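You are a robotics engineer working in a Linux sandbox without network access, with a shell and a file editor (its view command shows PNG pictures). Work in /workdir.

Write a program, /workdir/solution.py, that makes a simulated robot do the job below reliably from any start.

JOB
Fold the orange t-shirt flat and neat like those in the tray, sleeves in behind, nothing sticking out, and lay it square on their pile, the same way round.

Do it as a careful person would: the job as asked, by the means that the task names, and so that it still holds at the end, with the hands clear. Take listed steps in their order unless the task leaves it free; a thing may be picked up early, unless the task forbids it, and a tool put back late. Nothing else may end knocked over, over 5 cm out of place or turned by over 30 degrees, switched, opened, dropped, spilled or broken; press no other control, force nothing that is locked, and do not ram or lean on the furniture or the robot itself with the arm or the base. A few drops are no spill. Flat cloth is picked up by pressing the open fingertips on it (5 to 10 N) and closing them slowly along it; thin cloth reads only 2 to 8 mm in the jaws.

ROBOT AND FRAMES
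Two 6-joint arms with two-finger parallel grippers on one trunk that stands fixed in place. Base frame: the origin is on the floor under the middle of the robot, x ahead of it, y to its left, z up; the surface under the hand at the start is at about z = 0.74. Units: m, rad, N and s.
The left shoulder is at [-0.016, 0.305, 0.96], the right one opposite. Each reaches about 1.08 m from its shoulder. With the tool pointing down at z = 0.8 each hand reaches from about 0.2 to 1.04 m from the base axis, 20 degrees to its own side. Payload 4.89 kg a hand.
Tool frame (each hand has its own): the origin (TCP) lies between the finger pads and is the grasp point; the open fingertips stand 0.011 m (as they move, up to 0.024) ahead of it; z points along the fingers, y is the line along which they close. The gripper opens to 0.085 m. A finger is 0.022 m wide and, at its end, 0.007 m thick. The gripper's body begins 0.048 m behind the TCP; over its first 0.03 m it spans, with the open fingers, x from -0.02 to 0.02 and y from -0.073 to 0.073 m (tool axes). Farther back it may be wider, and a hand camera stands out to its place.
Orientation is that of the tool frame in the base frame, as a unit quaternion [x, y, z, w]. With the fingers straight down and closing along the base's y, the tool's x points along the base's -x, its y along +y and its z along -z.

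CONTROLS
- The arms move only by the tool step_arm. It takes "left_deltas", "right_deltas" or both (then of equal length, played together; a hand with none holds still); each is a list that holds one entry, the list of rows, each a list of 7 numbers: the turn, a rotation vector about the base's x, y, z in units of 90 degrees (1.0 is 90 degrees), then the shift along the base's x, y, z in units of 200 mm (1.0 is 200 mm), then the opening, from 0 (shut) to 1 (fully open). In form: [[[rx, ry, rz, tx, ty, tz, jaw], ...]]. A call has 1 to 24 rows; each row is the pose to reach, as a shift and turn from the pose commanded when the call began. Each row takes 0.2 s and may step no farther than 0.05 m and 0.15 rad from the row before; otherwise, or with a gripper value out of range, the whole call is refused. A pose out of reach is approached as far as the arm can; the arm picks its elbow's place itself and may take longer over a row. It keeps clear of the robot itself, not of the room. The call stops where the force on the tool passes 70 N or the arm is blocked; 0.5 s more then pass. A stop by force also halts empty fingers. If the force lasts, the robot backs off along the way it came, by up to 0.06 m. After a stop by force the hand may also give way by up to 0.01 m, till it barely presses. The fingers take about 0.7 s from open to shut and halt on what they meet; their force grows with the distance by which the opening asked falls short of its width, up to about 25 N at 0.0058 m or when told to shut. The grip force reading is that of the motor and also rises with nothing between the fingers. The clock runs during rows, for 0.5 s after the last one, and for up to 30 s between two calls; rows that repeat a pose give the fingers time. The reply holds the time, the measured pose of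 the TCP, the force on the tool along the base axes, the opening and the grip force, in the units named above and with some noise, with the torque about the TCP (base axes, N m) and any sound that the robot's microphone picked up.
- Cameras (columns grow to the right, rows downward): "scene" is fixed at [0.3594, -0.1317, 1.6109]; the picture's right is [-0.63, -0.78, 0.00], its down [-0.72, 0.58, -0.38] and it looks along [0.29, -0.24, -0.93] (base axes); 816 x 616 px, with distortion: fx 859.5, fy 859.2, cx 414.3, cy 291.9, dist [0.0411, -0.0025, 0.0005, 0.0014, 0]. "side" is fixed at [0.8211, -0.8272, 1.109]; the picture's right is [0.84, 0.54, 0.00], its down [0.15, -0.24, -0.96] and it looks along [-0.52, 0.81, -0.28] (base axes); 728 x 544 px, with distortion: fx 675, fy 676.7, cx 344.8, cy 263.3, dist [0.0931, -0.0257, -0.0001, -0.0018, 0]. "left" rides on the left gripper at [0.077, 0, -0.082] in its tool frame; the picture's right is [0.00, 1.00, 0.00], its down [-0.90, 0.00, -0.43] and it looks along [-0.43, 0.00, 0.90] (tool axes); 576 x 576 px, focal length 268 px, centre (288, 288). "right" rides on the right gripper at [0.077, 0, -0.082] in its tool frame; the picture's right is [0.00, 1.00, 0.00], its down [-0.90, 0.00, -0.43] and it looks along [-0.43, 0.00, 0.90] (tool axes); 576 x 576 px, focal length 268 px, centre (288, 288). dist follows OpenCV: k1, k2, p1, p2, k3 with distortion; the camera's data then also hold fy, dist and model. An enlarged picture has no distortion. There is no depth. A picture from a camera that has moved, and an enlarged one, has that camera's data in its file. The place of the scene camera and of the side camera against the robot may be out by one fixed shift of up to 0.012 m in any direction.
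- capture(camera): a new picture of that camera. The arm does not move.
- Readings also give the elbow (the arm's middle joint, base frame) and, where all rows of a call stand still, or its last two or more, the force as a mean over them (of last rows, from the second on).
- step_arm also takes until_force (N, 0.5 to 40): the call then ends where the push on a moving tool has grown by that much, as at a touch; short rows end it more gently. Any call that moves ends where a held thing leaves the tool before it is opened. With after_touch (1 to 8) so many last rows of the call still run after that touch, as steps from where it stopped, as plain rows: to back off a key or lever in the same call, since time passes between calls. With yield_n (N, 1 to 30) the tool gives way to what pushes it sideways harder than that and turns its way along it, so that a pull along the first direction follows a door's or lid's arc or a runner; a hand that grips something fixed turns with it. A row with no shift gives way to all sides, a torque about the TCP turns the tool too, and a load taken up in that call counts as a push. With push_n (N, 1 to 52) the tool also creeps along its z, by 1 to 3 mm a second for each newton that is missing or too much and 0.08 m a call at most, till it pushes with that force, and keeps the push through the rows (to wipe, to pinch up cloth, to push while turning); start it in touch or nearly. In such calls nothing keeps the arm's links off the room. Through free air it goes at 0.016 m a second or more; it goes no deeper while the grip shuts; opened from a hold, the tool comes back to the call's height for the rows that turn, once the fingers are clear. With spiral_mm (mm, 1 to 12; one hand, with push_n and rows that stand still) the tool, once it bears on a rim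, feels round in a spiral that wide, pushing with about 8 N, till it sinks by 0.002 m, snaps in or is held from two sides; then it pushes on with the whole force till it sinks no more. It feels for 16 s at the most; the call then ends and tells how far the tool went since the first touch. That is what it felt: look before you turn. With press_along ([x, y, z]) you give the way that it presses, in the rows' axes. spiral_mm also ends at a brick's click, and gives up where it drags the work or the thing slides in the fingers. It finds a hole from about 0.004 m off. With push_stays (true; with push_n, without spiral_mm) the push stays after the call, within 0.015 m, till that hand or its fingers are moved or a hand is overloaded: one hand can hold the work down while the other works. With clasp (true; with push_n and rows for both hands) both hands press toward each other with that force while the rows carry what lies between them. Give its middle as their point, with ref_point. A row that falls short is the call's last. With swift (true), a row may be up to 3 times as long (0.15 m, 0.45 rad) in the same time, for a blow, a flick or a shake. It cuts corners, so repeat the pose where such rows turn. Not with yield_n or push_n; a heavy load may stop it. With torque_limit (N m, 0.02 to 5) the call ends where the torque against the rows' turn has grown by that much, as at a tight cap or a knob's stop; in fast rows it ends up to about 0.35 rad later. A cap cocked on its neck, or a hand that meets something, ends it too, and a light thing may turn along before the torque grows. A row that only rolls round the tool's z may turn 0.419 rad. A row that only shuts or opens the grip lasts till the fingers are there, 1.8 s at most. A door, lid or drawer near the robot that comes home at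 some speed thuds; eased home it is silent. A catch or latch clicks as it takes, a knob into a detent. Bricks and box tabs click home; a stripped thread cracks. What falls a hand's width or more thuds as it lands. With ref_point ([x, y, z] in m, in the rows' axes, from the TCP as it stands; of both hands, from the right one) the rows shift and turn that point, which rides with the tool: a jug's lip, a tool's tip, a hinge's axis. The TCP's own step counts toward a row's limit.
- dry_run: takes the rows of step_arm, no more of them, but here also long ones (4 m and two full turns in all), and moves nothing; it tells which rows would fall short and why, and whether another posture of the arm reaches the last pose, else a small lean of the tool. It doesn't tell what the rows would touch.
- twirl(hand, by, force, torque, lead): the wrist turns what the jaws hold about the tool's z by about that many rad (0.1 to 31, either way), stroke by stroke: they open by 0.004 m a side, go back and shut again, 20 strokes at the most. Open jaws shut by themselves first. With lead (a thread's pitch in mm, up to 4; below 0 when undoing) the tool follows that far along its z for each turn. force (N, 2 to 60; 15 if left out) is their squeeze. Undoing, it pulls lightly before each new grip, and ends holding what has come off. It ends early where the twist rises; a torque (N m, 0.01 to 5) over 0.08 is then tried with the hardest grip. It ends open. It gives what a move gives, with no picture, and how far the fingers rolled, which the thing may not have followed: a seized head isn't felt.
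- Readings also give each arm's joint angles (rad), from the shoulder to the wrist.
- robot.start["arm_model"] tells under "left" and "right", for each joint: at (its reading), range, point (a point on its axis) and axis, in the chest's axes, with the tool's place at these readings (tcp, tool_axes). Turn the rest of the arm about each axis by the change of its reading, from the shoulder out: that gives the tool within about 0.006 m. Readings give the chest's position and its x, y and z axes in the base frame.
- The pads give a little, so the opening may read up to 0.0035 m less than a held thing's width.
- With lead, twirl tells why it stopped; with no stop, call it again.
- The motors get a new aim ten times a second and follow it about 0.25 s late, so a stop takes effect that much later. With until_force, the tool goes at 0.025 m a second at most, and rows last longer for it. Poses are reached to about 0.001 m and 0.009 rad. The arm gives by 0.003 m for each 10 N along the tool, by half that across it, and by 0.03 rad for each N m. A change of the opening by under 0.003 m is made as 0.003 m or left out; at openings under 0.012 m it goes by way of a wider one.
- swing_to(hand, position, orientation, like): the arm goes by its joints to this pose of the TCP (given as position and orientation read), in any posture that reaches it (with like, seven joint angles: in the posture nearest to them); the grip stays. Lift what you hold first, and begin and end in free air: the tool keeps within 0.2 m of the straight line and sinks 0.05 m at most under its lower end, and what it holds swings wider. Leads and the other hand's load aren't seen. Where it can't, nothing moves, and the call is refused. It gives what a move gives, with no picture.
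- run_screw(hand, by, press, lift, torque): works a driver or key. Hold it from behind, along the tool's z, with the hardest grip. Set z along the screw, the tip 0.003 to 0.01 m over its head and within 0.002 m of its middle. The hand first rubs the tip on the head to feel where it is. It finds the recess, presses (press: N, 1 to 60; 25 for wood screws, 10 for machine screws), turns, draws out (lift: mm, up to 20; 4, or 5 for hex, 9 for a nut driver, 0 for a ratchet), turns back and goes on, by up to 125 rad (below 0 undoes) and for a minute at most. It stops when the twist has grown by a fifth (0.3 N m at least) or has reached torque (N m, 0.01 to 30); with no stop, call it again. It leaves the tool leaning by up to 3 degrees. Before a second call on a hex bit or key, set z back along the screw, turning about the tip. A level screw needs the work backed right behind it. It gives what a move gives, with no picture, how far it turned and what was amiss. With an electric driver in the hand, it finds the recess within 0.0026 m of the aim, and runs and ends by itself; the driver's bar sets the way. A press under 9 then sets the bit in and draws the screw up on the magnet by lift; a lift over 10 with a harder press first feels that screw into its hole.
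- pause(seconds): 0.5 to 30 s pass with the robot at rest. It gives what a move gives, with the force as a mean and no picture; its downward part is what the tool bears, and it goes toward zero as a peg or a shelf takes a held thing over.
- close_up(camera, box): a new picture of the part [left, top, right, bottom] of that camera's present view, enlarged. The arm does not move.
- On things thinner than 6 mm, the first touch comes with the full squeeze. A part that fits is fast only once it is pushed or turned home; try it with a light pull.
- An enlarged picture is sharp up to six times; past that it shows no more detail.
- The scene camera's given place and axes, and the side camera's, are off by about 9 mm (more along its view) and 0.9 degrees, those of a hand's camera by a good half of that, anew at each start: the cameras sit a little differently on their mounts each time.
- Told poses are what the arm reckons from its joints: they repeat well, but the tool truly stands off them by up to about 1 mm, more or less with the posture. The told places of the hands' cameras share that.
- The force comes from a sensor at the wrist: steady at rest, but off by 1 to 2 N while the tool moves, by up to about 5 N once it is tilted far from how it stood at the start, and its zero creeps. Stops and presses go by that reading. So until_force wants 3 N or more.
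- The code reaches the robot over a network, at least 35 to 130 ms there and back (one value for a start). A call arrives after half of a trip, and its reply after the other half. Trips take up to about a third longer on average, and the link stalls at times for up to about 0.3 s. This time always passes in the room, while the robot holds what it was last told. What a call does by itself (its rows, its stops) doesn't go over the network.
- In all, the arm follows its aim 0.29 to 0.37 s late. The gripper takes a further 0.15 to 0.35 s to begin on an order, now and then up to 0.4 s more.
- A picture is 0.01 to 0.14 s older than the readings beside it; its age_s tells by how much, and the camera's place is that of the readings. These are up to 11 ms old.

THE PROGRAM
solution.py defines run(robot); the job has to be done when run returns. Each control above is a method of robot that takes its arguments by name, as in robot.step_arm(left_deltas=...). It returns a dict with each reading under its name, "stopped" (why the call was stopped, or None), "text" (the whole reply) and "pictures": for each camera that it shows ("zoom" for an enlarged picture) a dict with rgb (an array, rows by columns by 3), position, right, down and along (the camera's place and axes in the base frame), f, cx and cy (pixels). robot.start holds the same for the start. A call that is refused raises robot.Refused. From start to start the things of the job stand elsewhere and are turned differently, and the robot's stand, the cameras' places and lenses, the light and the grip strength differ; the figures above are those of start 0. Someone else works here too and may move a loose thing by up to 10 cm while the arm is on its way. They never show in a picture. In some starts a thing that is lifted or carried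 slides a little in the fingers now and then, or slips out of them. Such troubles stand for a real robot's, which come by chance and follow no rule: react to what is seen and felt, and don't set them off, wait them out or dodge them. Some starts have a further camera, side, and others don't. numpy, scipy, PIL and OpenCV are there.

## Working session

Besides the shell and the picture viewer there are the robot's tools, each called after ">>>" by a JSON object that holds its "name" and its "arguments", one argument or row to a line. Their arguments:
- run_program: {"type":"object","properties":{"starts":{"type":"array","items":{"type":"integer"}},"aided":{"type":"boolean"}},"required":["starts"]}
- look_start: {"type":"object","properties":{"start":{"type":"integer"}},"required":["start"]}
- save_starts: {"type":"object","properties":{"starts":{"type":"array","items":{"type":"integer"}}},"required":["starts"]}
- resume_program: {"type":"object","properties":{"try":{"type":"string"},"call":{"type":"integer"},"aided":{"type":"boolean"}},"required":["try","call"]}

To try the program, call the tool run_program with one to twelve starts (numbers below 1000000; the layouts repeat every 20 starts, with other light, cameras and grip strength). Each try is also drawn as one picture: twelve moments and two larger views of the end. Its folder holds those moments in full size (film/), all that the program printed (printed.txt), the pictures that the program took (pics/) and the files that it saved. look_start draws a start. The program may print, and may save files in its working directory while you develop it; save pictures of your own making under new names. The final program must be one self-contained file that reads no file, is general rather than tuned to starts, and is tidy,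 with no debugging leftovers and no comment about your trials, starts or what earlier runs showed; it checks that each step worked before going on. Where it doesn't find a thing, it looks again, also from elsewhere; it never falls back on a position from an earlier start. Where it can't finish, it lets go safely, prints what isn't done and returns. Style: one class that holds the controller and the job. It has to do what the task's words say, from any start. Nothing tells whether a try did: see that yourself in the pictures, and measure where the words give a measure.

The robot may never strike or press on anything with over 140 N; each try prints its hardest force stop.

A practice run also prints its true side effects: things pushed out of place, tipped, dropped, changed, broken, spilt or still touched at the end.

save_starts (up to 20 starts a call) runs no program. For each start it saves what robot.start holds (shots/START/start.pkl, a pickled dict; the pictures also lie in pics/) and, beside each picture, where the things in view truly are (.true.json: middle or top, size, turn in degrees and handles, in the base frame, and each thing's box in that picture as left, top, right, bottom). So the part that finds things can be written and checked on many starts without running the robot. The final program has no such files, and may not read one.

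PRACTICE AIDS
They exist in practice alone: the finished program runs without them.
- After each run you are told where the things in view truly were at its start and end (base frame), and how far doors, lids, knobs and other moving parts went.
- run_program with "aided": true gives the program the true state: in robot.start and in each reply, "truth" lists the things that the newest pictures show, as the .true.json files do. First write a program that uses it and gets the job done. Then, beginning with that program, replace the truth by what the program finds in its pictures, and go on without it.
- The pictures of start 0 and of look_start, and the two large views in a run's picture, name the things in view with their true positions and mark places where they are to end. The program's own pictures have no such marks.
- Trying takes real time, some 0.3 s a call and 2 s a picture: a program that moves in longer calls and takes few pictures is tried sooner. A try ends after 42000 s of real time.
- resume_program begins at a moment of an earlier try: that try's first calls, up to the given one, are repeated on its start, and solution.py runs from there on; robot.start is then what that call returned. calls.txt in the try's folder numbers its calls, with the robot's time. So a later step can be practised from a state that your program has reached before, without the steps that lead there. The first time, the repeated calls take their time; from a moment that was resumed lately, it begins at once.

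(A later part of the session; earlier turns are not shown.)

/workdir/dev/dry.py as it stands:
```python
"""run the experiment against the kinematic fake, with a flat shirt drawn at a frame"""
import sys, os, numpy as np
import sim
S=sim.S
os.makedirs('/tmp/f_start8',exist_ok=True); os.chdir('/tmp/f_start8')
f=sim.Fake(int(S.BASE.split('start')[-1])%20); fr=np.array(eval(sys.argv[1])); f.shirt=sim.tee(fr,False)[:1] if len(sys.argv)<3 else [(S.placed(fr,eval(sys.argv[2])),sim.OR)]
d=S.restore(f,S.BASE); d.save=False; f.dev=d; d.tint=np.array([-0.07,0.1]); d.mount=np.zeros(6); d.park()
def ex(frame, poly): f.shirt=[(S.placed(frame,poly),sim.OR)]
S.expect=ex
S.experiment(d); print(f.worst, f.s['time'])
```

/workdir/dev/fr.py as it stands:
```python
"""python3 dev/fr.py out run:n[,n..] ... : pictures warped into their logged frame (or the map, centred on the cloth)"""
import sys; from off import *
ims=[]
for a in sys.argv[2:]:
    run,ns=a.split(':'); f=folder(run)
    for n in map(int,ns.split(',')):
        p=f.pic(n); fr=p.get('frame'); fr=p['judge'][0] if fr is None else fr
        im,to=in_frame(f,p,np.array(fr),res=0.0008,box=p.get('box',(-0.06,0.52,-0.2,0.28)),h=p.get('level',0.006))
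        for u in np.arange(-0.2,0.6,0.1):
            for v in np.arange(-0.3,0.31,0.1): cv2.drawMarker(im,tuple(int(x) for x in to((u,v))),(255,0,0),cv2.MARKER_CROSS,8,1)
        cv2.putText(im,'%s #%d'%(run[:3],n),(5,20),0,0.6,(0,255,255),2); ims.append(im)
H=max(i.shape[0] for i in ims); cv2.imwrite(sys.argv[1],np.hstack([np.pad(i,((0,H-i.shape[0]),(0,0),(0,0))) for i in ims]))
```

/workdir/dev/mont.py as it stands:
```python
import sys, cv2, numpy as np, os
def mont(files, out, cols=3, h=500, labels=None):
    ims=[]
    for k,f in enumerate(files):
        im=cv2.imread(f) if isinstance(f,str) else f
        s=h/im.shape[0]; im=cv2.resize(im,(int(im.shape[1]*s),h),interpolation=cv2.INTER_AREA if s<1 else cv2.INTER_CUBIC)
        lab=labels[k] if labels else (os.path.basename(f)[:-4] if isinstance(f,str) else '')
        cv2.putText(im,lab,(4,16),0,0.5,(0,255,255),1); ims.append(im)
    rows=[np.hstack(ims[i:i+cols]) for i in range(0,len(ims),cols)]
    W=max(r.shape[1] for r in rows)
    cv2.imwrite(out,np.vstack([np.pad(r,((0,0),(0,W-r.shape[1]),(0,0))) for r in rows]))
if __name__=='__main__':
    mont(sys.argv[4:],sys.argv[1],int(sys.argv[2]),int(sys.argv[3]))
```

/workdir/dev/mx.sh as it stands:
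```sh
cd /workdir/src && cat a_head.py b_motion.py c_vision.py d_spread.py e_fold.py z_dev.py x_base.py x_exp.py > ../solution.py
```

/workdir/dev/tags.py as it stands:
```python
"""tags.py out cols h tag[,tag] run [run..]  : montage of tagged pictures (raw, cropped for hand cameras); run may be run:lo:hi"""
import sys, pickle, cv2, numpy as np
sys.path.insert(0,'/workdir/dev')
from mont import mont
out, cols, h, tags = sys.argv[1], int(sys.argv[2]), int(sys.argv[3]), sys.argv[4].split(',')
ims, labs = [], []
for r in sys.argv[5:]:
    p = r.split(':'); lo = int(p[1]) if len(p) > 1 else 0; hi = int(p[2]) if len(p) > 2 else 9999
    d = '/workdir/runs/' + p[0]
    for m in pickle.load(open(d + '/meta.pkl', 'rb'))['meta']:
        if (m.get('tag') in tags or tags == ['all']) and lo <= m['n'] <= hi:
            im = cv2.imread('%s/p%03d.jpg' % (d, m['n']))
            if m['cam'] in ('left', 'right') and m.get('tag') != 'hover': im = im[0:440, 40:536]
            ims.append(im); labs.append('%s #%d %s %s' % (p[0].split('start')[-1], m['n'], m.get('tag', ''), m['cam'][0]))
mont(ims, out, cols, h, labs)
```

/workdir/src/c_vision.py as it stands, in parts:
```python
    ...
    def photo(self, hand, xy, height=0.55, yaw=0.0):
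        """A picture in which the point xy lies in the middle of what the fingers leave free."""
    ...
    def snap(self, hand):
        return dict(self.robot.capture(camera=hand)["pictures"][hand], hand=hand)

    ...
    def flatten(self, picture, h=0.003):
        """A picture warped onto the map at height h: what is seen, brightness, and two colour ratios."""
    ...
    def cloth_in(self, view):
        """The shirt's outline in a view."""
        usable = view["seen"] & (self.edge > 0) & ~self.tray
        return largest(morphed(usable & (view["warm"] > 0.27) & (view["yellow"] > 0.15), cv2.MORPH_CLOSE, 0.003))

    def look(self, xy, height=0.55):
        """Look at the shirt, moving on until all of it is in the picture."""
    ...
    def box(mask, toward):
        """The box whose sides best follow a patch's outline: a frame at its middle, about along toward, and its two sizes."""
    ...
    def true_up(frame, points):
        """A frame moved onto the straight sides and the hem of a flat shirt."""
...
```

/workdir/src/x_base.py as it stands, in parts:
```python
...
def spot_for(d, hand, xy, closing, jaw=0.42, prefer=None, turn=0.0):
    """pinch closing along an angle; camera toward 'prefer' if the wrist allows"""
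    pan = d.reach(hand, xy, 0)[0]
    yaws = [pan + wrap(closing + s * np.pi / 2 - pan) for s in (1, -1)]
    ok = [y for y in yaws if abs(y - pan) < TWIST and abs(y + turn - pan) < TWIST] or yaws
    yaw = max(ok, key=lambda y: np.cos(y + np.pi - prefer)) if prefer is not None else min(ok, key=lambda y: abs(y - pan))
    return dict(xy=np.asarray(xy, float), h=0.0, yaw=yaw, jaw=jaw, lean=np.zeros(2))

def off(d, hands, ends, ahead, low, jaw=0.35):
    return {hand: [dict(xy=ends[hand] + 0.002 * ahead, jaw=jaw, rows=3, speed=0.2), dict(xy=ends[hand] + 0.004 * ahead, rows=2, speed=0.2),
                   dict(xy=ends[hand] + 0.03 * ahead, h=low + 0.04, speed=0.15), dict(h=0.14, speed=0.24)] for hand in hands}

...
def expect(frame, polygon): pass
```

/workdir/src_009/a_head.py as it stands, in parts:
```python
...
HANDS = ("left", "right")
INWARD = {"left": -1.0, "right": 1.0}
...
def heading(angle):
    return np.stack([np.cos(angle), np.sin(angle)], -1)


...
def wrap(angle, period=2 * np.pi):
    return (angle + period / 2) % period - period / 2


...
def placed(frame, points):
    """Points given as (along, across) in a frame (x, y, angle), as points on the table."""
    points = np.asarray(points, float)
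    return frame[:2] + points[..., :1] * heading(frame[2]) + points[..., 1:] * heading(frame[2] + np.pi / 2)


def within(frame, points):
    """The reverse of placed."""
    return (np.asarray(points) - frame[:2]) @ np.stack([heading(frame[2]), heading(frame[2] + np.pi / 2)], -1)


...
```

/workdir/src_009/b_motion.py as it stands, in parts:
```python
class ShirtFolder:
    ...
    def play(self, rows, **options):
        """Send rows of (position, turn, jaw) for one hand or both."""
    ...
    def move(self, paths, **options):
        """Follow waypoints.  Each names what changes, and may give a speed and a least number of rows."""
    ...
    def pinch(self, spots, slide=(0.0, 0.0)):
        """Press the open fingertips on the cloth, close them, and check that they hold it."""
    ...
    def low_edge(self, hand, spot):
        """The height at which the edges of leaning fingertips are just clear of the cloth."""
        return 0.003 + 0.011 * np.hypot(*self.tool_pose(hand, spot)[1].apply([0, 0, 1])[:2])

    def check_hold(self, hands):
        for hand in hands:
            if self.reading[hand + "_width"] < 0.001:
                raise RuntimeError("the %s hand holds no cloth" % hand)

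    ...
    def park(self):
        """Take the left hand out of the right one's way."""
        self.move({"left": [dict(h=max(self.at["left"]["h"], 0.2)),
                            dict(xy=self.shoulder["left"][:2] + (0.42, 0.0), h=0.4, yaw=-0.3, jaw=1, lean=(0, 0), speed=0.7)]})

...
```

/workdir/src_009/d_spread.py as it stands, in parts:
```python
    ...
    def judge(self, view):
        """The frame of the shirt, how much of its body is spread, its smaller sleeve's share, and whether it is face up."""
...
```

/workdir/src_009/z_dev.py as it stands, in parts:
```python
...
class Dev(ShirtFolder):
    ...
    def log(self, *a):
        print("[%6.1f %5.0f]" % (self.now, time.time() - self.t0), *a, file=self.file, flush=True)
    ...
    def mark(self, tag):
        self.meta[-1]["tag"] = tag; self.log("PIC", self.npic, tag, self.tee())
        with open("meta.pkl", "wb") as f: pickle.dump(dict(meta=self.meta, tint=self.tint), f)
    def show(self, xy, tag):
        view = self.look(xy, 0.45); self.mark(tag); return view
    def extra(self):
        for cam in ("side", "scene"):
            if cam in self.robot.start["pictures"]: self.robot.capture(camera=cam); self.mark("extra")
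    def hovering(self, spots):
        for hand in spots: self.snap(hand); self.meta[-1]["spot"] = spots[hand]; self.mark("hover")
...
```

View /workdir/view/a.png

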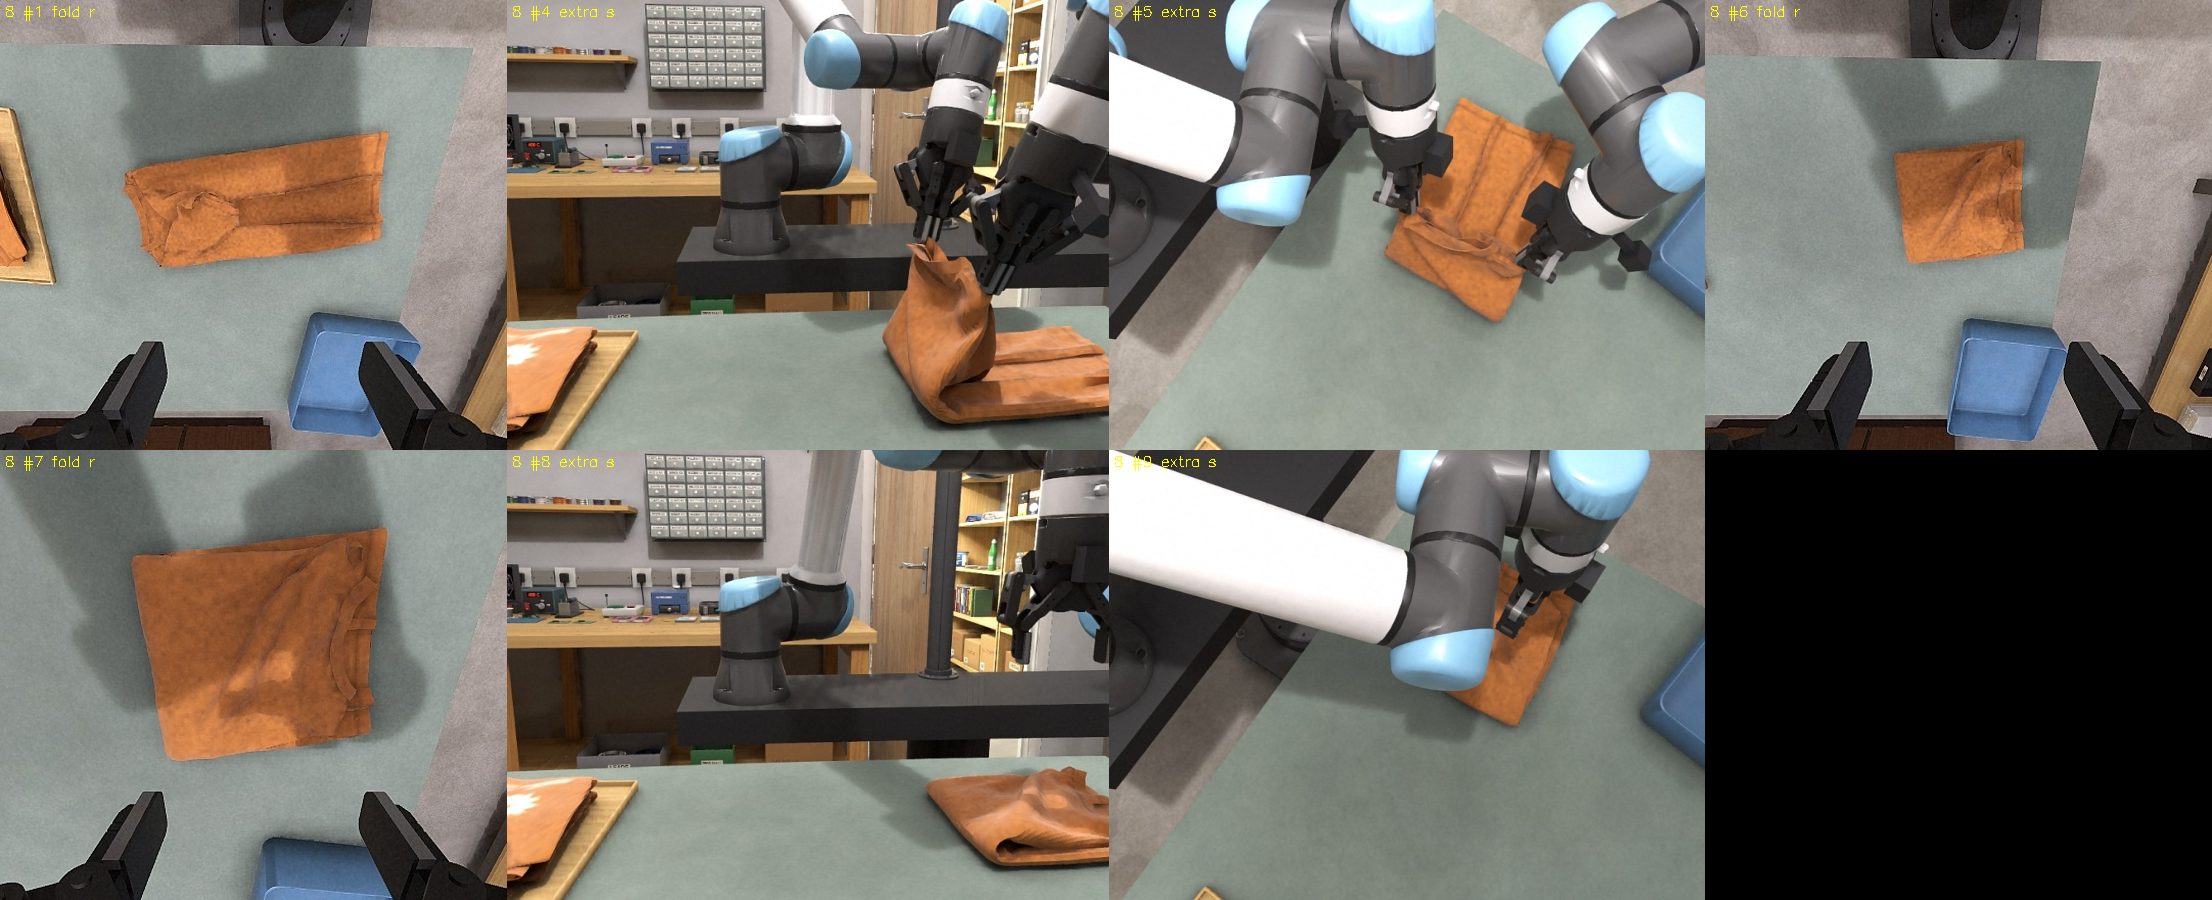

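```bash
cd /workdir
python3 dev/mont.py view/a.png 3 700 runs/014_start8/p002.jpg runs/014_start8/p007.jpg runs/014_start8/p004.jpg; tail -3 runs/014_start8/calls.txt; python3 - <<'E'
import json,glob
for f in glob.glob('/workdir/shots/8/pics/*.true.json')[:2]:
    for t in json.load(open(f))['things']:
        if 'shirt' in t['name'] and 'orange' not in t['name']: print(t)
E
```

```text
208 326.4 s capture
209 326.5 s capture
210 326.6 s capture
{'name': 'folded club shirt', 'centre': [0.507, -0.724, 0.776], 'size': [0.215, 0.244, 0.021], 'yaw': -93.0, 'tilt': 0, 'foot_top_z': [0.766, 0.786], 'box': [-45, 391, 109, 523]}
{'name': 'folded club shirt', 'centre': [0.505, -0.736, 0.755], 'size': [0.215, 0.244, 0.021], 'yaw': -96.0, 'tilt': 0, 'foot_top_z': [0.743, 0.767], 'box': [-46, 412, 110, 544]}
{'name': 'shirt tray', 'centre': [0.506, -0.731, 0.747], 'size': [0.27, 0.32, 0.014], 'yaw': -95.0, 'tilt': 0, 'foot_top_z': [0.74, 0.754], 'box': [-46, 399, 159, 555]}
{'name': 'folded club shirt', 'centre': [0.507, -0.724, 0.776], 'size': [0.215, 0.244, 0.021], 'yaw': -93.0, 'tilt': 0, 'foot_top_z': [0.766, 0.786]}
{'name': 'folded club shirt', 'centre': [0.505, -0.736, 0.755], 'size': [0.215, 0.244, 0.021], 'yaw': -96.0, 'tilt': 0, 'foot_top_z': [0.743, 0.767]}
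{'name': 'shirt tray', 'centre': [0.506, -0.731, 0.747], 'size': [0.27, 0.32, 0.014], 'yaw': -95.0, 'tilt': 0, 'foot_top_z': [0.74, 0.754], 'box': [113, 597, 163, 621]}
```

View /workdir/view/a.png

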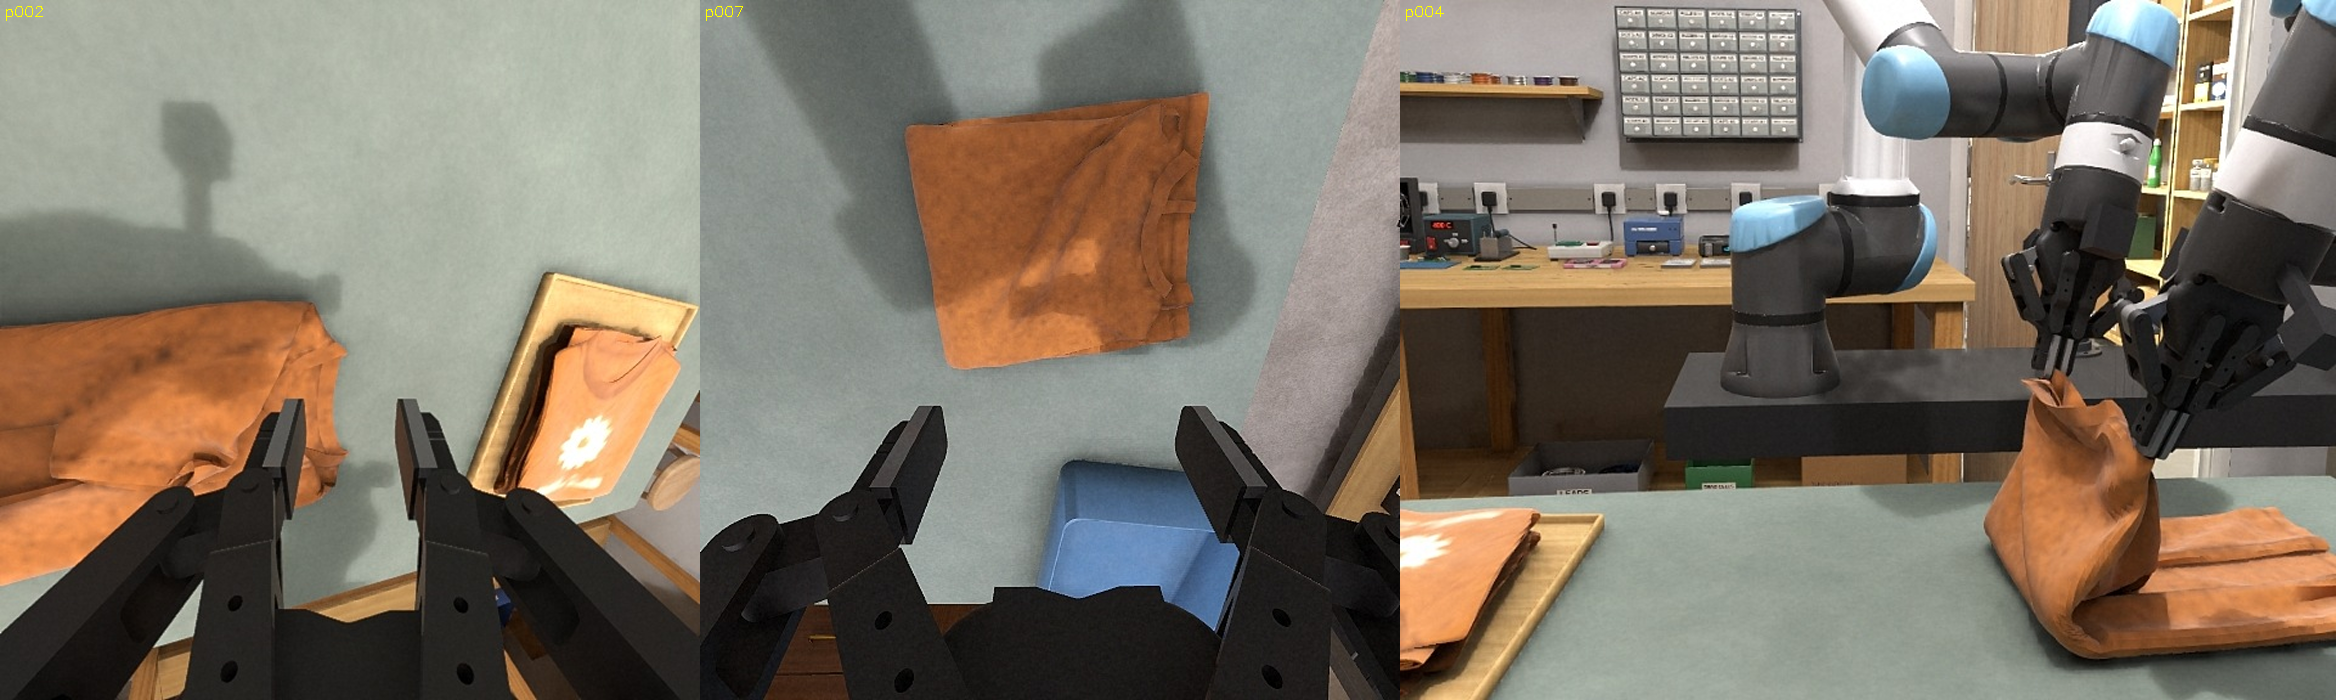

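```bash
cd /workdir; cat >> src/x_base.py <<'E'

PILE8 = np.array([0.507, -0.724, np.radians(-3)])
def packet_frame(d, xy, toward):
    view = d.flatten(d.photo("right", xy, 0.35), 0.012); cloth = d.cloth_in(view); d.mark("fold")
    frame, size = d.box(cloth, toward); d.meta[-1].update(frame=frame, box=(-0.2, 0.2, -0.2, 0.2), level=0.012)
    d.log("packet", np.round(frame, 3), np.round(size, 3)); return frame, size
def on_pile(d, pile):
    d.photo("right", pile[:2], 0.3); d.mark("fold"); d.meta[-1].update(frame=pile, box=(-0.2, 0.2, -0.2, 0.2), level=0.055)
    d.photo("right", pile[:2], 0.16, -1.57); d.mark("fold"); d.extra()
E
cat > src/x_exp.py <<'E'

BASE = "009_start8"
def experiment(d):
    frame, size = packet_frame(d, np.array([0.49, -0.06]), np.radians(98)); pile = PILE8; top = 0.046
    turn = wrap(pile[2] - frame[2]); jaw = 0.6
    u = -size[0] / 2 + 0.016
    spot = spot_for(d, "right", placed(frame, (u, 0)), frame[2], jaw, turn=turn + 0.9); spot["h"] = 0.012
    d.pinch({"right": spot})
    drop = size[0] / 2 - u
    d.move({"right": [dict(xy=placed(frame, (u + 0.3 * drop, 0)), h=0.6 * drop, speed=0.2), dict(xy=placed(frame, (u + 0.6 * drop, 0)), h=drop + top + 0.04, speed=0.2),
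                      dict(xy=placed(pile, (0.135, 0)), yaw=spot["yaw"] + turn, speed=0.24), dict(rows=3, speed=0.24)]})
    d.extra()
    d.move({"right": [dict(h=drop + top, speed=0.2), dict(xy=placed(pile, (0.02, 0)), h=top + 0.13, speed=0.16)]}); d.extra()
    end = placed(pile, (-size[0] / 2 + 0.012, 0)); ahead = -heading(pile[2])
    d.move({"right": [dict(xy=end - 0.03 * ahead, h=top + 0.04, speed=0.16, lean=0.4 * ahead), dict(xy=end, h=top + 0.016, speed=0.1, lean=0.6 * ahead)]}); d.extra()
    d.move({"right": [dict(xy=end + 0.002 * ahead, jaw=0.5, rows=3, speed=0.2), dict(xy=end + 0.004 * ahead, rows=2, speed=0.2),
                      dict(xy=end + 0.03 * ahead, h=top + 0.06, speed=0.15), dict(h=0.18, speed=0.24)]})
    on_pile(d, pile)
E
sh dev/mx.sh; cd dev; python3 dry.py "[0.47,0.06,-1.431]" "[(0,-.095),(0,.11),(.24,.11),(.24,-.095)]"; grep -v "#\|PIC" /tmp/f_start8/log.txt | cut -c1-250
```

```text
{} 28.2
[   4.0     0] packet [ 0.493 -0.058  1.714] [0.238 0.203]
```

>>> {"name": "resume_program", "arguments": {
  "try": "014_start8",
  "call": 210,
  "aided": true
}}

```text
start 8: the program ran to its end; ended at 354 s after 23 calls; force stops 0; side effects: none; picture: runs/015_start8/film.png
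truly, at the start (base frame, m): orange t-shirt middle [0.529, -0.31, 0.775], its own corners (two of the hem, then the upper outer ends) [[0.448, -0.305, 0.742], [0.524, -0.287, 0.741], [0.546, -0.408, 0.741], [0.468, -0.237, 0.743]], the middle of its top edge [0.62, -0.363, 0.741], 17% lying open; folded club shirt middle [0.507, -0.724, 0.776], turned -93.0 degrees; folded club shirt middle [0.505, -0.736, 0.755], turned -96.0 degrees; shirt tray middle [0.506, -0.731, 0.747], turned -95.0 degrees
truly, at the end (base frame, m): orange t-shirt middle [0.53, -0.723, 0.809], its own corners (two of the hem, then the upper outer ends) [[0.625, -0.649, 0.788], [0.538, -0.626, 0.792], [0.598, -0.751, 0.807], [0.568, -0.798, 0.787]], the middle of its top edge [0.589, -0.699, 0.829], 22% lying open; folded club shirt middle [0.507, -0.724, 0.776], turned -93.0 degrees; folded club shirt middle [0.505, -0.736, 0.755], turned -96.0 degrees; shirt tray middle [0.506, -0.731, 0.747], turned -95.0 degrees
```

```bash
cd /workdir; R=$(ls runs | tail -1); echo $R; grep -v PIC runs/$R/log.txt | cut -c1-200 | tail -50; python3 dev/tags.py view/a.png 4 450 extra,judge,fold $R
```

```text
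015_start8
[ 328.2     1]   #1 right_d,swift rows 4 dt 1.6  | r [0.512, -0.06, 1.114] w0.0851 F[-0.1, -1.0, 0.6]
[ 328.2     2] packet [ 0.496 -0.054  1.676] [0.233 0.205]
[ 330.1     3]   #3 right_d,swift rows 4 dt 1.9  | r [0.506, -0.153, 0.904] w0.0509 F[0.3, -0.1, 1.4]
[ 331.6     8]   #5 right_d rows 4 dt 1.5  | r [0.507, -0.153, 0.779] w0.0509 F[-0.1, -0.5, 1.7]
[ 334.8    36]   #6 right_d,push_n,press_a rows 9 dt 3.2  | r [0.507, -0.154, 0.773] w0.0035 F[-0.4, -1.2, 2.1]
[ 340.5    88]   #7 right_d rows 24 dt 5.7  | r [0.632, -0.688, 1.066] w0.0032 F[0.0, -0.5, -0.1]
[ 342.0   103]   #8 right_d rows 4 dt 1.5  | r [0.642, -0.73, 1.066] w0.0032 F[-1.1, -0.9, -0.1]
[ 344.1   125]   #11 right_d rows 6 dt 2.1  | r [0.527, -0.726, 0.94] w0.0032 F[-0.7, -0.2, 0.3]
[ 346.6   154]   #14 right_d rows 8 dt 2.5  | r [0.39, -0.717, 0.822] w0.0032 F[1.4, -0.8, 1.7]
[ 349.3   174]   #17 right_d rows 9 dt 2.7  | r [0.359, -0.717, 0.94] w0.0419 F[1.0, 0.5, 1.2]
[ 351.4   175]   #18 right_d,swift rows 7 dt 2.1  | r [0.536, -0.724, 1.064] w0.0851 F[-0.2, -0.4, 0.9]
[ 353.4   177]   #20 right_d,swift rows 6 dt 2.0  | r [0.507, -0.769, 0.923] w0.0851 F[0.3, -0.6, 2.3]
```

View /workdir/view/a.png

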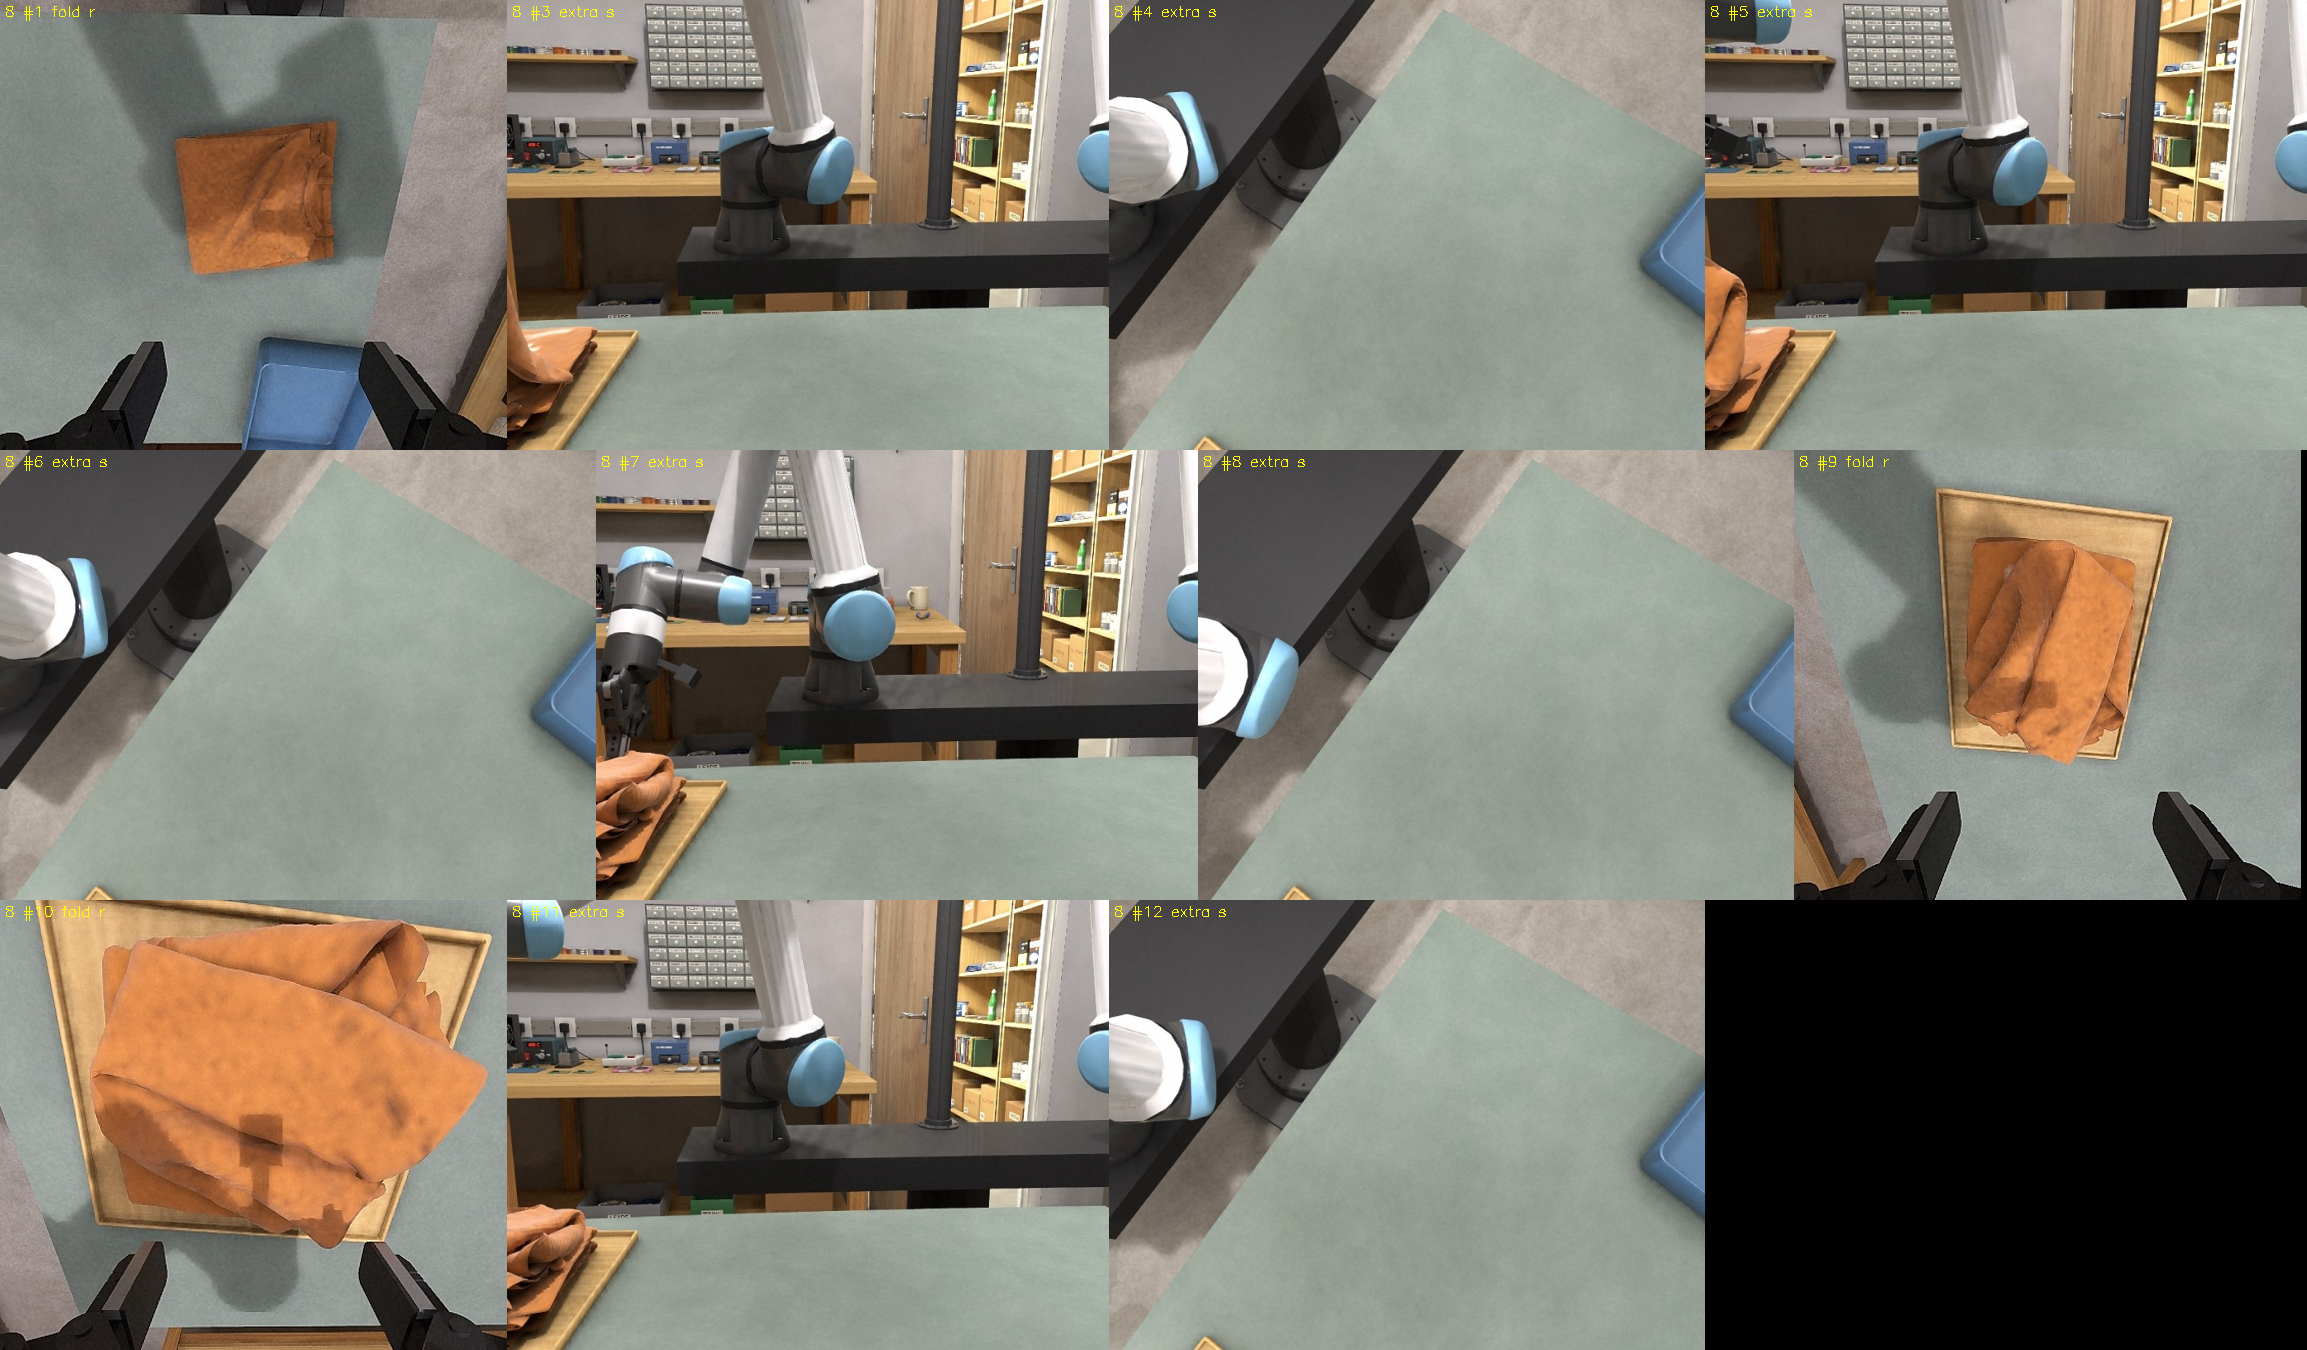

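```bash
cd /workdir
cat >> src/x_base.py <<'E'

def deep_pinch(d, spots, h=0.008, force=9, wait=5, slide=None):
    d.move({hand: [dict(h=max(d.at[hand]["h"], 0.14)), dict(spot, h=0.14)] for hand, spot in spots.items()})
    d.hovering(spots)
    d.move({hand: [dict(h=0.05, speed=0.24), dict(h=h + d.low_edge(hand, spot) - 0.003, speed=0.1)] for hand, spot in spots.items()})
    shares = [0] * wait + [0.15, 0.3, 0.45, 0.6, 0.8, 1, 1]
    for _ in range(3):
        rows = {hand: [(d.sent[hand][0] + np.append((0 if slide is None else slide[hand] * share) + 0.0012 * (i % 2) * heading(spot["yaw"]), 0), d.sent[hand][1], spot["jaw"] * (1 - share) if len(shares) > 2 else 0.0)
                       for i, share in enumerate(shares)] for hand, spot in spots.items()}
        if not d.play(rows, push_n=force, press_along=[0, 0, -1]): break
        shares = [0, 0]
    d.check_hold(spots)
def left_view(d, xy):
    if d.at["left"]["h"] != 0.3: d.move({"left": [dict(xy=(0.55, -0.2), h=0.3, yaw=-1.3, lean=(0, 0.5), speed=0.7)]})
    d.snap("left"); d.mark("extra")
E
cat > src/x_exp.py <<'E'

BASE = "009_start8"
def experiment(d):
    frame, size = packet_frame(d, np.array([0.49, -0.06]), np.radians(98)); pile = PILE8; top = 0.046
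    u = -size[0] / 2 + 0.024
    spot = spot_for(d, "right", placed(frame, (u, 0)), frame[2], 0.75)
    deep_pinch(d, {"right": spot})
    ahead = np.array([0, -1.0])
    d.move({"right": [dict(xy=spot["xy"] + 0.06 * ahead, h=0.025, lean=0.8 * ahead, speed=0.15), dict(xy=(0.507, -0.47), h=0.03, speed=0.24), dict(xy=(0.507, -0.56), h=top + 0.035, speed=0.15)]})
    d.extra()
    d.move({"right": [dict(xy=(0.507, -0.66), h=top + 0.035, speed=0.15)]}); d.extra()
    end = np.array([0.507, -0.724 - size[0] / 2 + 0.028])
    d.move({"right": [dict(xy=end - 0.02 * ahead, h=top + 0.025, speed=0.15), dict(xy=end, h=top + 0.016, speed=0.1)]})
    d.move({"right": [dict(xy=end + 0.002 * ahead, jaw=0.45, rows=3, speed=0.2), dict(xy=end + 0.004 * ahead, rows=2, speed=0.2),
                      dict(xy=end + 0.05 * ahead, h=top + 0.06, speed=0.15), dict(h=0.18, speed=0.24)]})
    on_pile(d, pile)
E
sed -i 's/        for cam in ("side", "scene"):/        for cam in getattr(self, "cams", ("side",)):/' src/z_dev.py
sh dev/mx.sh; cd dev; python3 dry.py "[0.47,0.06,-1.431]" "[(0,-.095),(0,.11),(.24,.11),(.24,-.095)]"; grep -v "#\|PIC" /tmp/f_start8/log.txt | cut -c1-250
cat > ../dev/res.sh <<'E'
cd /workdir; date; R=$(ls runs | tail -1); echo $R; grep -v PIC runs/$R/log.txt | cut -c1-190 | tail -${1:-30}; python3 dev/tags.py view/a.png ${2:-3} ${3:-450} ${4:-extra,judge,fold} $R
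E
```

```text
{} 25.0
[   4.0     0] packet [ 0.493 -0.058  1.714] [0.238 0.203]
```

>>> {"name": "resume_program", "arguments": {
  "try": "014_start8",
  "call": 210,
  "aided": true
}}

```text
start 8: the program ran to its end; ended at 350 s after 17 calls; force stops 0; side effects: none; picture: runs/016_start8/film.png
truly, at the start (base frame, m): orange t-shirt middle [0.529, -0.31, 0.775], its own corners (two of the hem, then the upper outer ends) [[0.448, -0.305, 0.742], [0.524, -0.287, 0.741], [0.546, -0.408, 0.741], [0.468, -0.237, 0.743]], the middle of its top edge [0.62, -0.363, 0.741], 17% lying open; folded club shirt middle [0.507, -0.724, 0.776], turned -93.0 degrees; folded club shirt middle [0.505, -0.736, 0.755], turned -96.0 degrees; shirt tray middle [0.506, -0.731, 0.747], turned -95.0 degrees
truly, at the end (base frame, m): orange t-shirt middle [0.504, -0.729, 0.802], its own corners (two of the hem, then the upper outer ends) [[0.535, -0.588, 0.793], [0.484, -0.601, 0.783], [0.484, -0.752, 0.796], [0.518, -0.766, 0.793]], the middle of its top edge [0.494, -0.642, 0.806], 24% lying open; folded club shirt middle [0.508, -0.726, 0.776], turned -93.0 degrees; folded club shirt middle [0.505, -0.736, 0.755], turned -96.0 degrees; shirt tray middle [0.506, -0.731, 0.747], turned -95.0 degrees
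```

```bash
sh /workdir/dev/res.sh
```

```text
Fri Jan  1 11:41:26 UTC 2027
016_start8
[ 328.2     1]   #1 right_d,swift rows 4 dt 1.6  | r [0.512, -0.06, 1.114] w0.0851 F[0.0, -1.5, 0.8]
[ 328.2     2] packet [ 0.497 -0.054  1.676] [0.233 0.205]
[ 329.9     3]   #3 right_d,swift rows 4 dt 1.7  | r [0.506, -0.145, 0.904] w0.0640 F[0.2, -0.6, 1.5]
[ 331.6    12]   #5 right_d rows 5 dt 1.7  | r [0.506, -0.145, 0.772] w0.0640 F[-0.3, -1.1, 3.5]
[ 335.8    85]   #6 right_d,push_n,press_a rows 12 dt 4.2  | r [0.508, -0.145, 0.771] w0.0067 F[-0.6, -1.1, 10.4]
[ 339.7   142]   #7 right_d rows 16 dt 3.9  | r [0.506, -0.577, 0.834] w0.0061 F[-1.5, 0.0, 0.2]
[ 341.3   162]   #9 right_d rows 4 dt 1.6  | r [0.506, -0.678, 0.837] w0.0061 F[-1.2, 0.4, 0.3]
[ 343.5   195]   #11 right_d rows 7 dt 2.2  | r [0.507, -0.829, 0.819] w0.0061 F[-2.2, 0.6, 2.4]
[ 346.4   218]   #12 right_d rows 10 dt 2.9  | r [0.508, -0.88, 0.936] w0.0387 F[-2.3, -2.0, 1.0]
[ 348.1   219]   #13 right_d,swift rows 5 dt 1.7  | r [0.535, -0.724, 1.063] w0.0848 F[0.5, -0.7, 0.1]
[ 350.2   221]   #15 right_d,swift rows 6 dt 2.1  | r [0.507, -0.769, 0.923] w0.0848 F[0.0, -1.8, 1.3]
```

View /workdir/view/a.png

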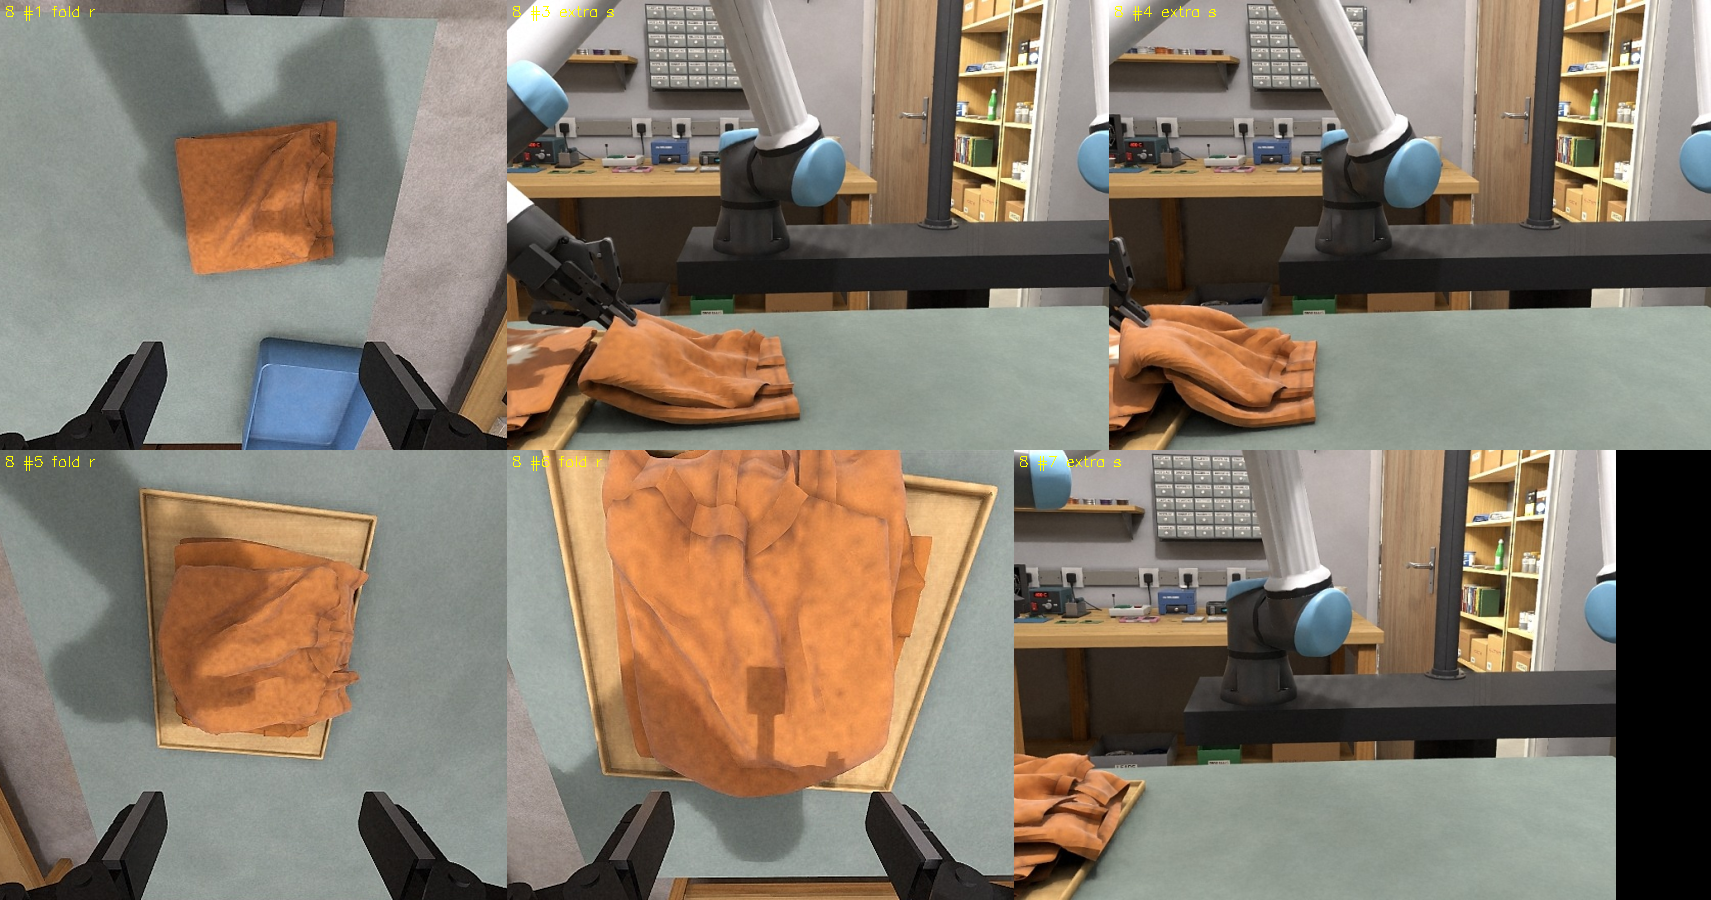

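```bash
cd /workdir
cat > src/x_exp.py <<'E'

BASE = "009_start8"
def experiment(d):
    view = d.look(np.array([0.6, -0.3])); frame = d.true_up(d.judge(view)[0], view["points"])
    local = within(frame, view["points"]); H = 0.102
    band = local[abs(local[:, 1] - H) < 0.008, 0]; us = dict(left=band.min() + 0.016, right=band.max() - 0.018)
    axis = np.radians(-82); turn = wrap(axis - frame[2])
    spots = {h: spot_for(d, h, placed(frame, (us[h], H)), frame[2] + np.pi / 2, turn=turn) for h in HANDS}
    d.pinch(spots)
    new = np.array([0.47, 0.06, axis]); D = heading(axis + np.pi / 2)
    def at(v, h, **k): return {x: dict(k, xy=placed(new, (us[x] + 0.003 * INWARD[x], v)), h=h) for x in HANDS}
    def go(*w): d.move({x: [y[x] for y in w] for x in HANDS})
    first = at(-H + 0.2, 0.39, speed=0.4)
    for x in HANDS: first[x]["yaw"] = spots[x]["yaw"] + turn
    d.move({x: [dict(h=0.1, speed=0.3), first[x], dict(rows=3)] for x in HANDS})
    go(at(-H - 0.005, 0.195, speed=0.2)); d.extra()
    go(at(-H + 0.03, 0.16, speed=0.15), at(0, 0.095, speed=0.15, lean=0.2 * D)); d.extra()
    ends = {x: w["xy"] for x, w in at(H - 0.018, 0).items()}; rest = off(d, HANDS, ends, D, 0.018)
    a, b = at(H - 0.045, 0.04, speed=0.15, lean=0.4 * D), at(H - 0.018, 0.018, speed=0.12, lean=0.5 * D)
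    d.move({x: [a[x], b[x]] + rest[x] for x in HANDS}); d.park()
    expect(new, [(0,-H),(0,H),(.46,H),(.46,-H)])
    view = d.show(placed(new, (0.24, 0.0)), "fold"); d.meta[-1]["frame"] = new; d.extra()
    local = within(new, view["points"]); mid = (local[:, 0].min() + local[:, 0].max()) / 2 - 0.003
    band = local[abs(local[:, 0] - mid) < 0.02, 1]; d.log("mid", mid, band.min(), band.max())
    vs = dict(left=band.max() - 0.03, right=band.min() + 0.03); A = heading(axis)
    spots = {x: dict(spot_for(d, x, placed(new, (mid, vs[x])), axis, jaw=0.55, prefer=axis - INWARD[x] * np.pi / 2), lean=-0.15 * INWARD[x] * D) for x in HANDS}
    deep_pinch(d, spots, h=0.005, force=8)
    def at(u, h, f=0.0, **k): return {x: dict(k, xy=placed(new, (u, vs[x] - 0.002 * INWARD[x])), h=h, lean=spots[x]["lean"] - f * A) for x in HANDS}
    go(at(mid + 0.02, 0.04, speed=0.15), at(mid + 0.16, 0.2, speed=0.2), at(mid + 0.16, 0.26, speed=0.2), at(mid + 0.05, 0.26, speed=0.2)); d.extra()
    ends = {x: w["xy"] for x, w in at(0.03, 0).items()}; rest = off(d, HANDS, ends, -A, 0.022, 0.45)
    a, b = at(0.07, 0.045, 0.4, speed=0.2), at(0.03, 0.022, 0.6, speed=0.12)
    d.move({x: [a[x], b[x]] + rest[x] for x in HANDS}); d.park()
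    expect(new, [(0,-H),(0,H),(.24,H),(.24,-H)])
    packet_frame(d, placed(new, (0.12, 0)), axis); d.extra()
E
sh dev/mx.sh; cd dev; python3 dry.py "[0.375,-0.369,0.336]"; grep -v "#\|PIC" /tmp/f_start8/log.txt | cut -c1-250
```

```text
{('gap', 'start'): -0.005} 45.6
[   3.8     0] JUDGE frame [ 0.374 -0.368  0.337] spread 0.991 sleeves 0.00 up 0 area 0.1594
[  25.8     0] mid 0.22709548580284009 -0.10389791929809056 0.10179949279823602
[  45.6     1] packet [ 0.485 -0.059 -1.431] [0.238 0.202]
```

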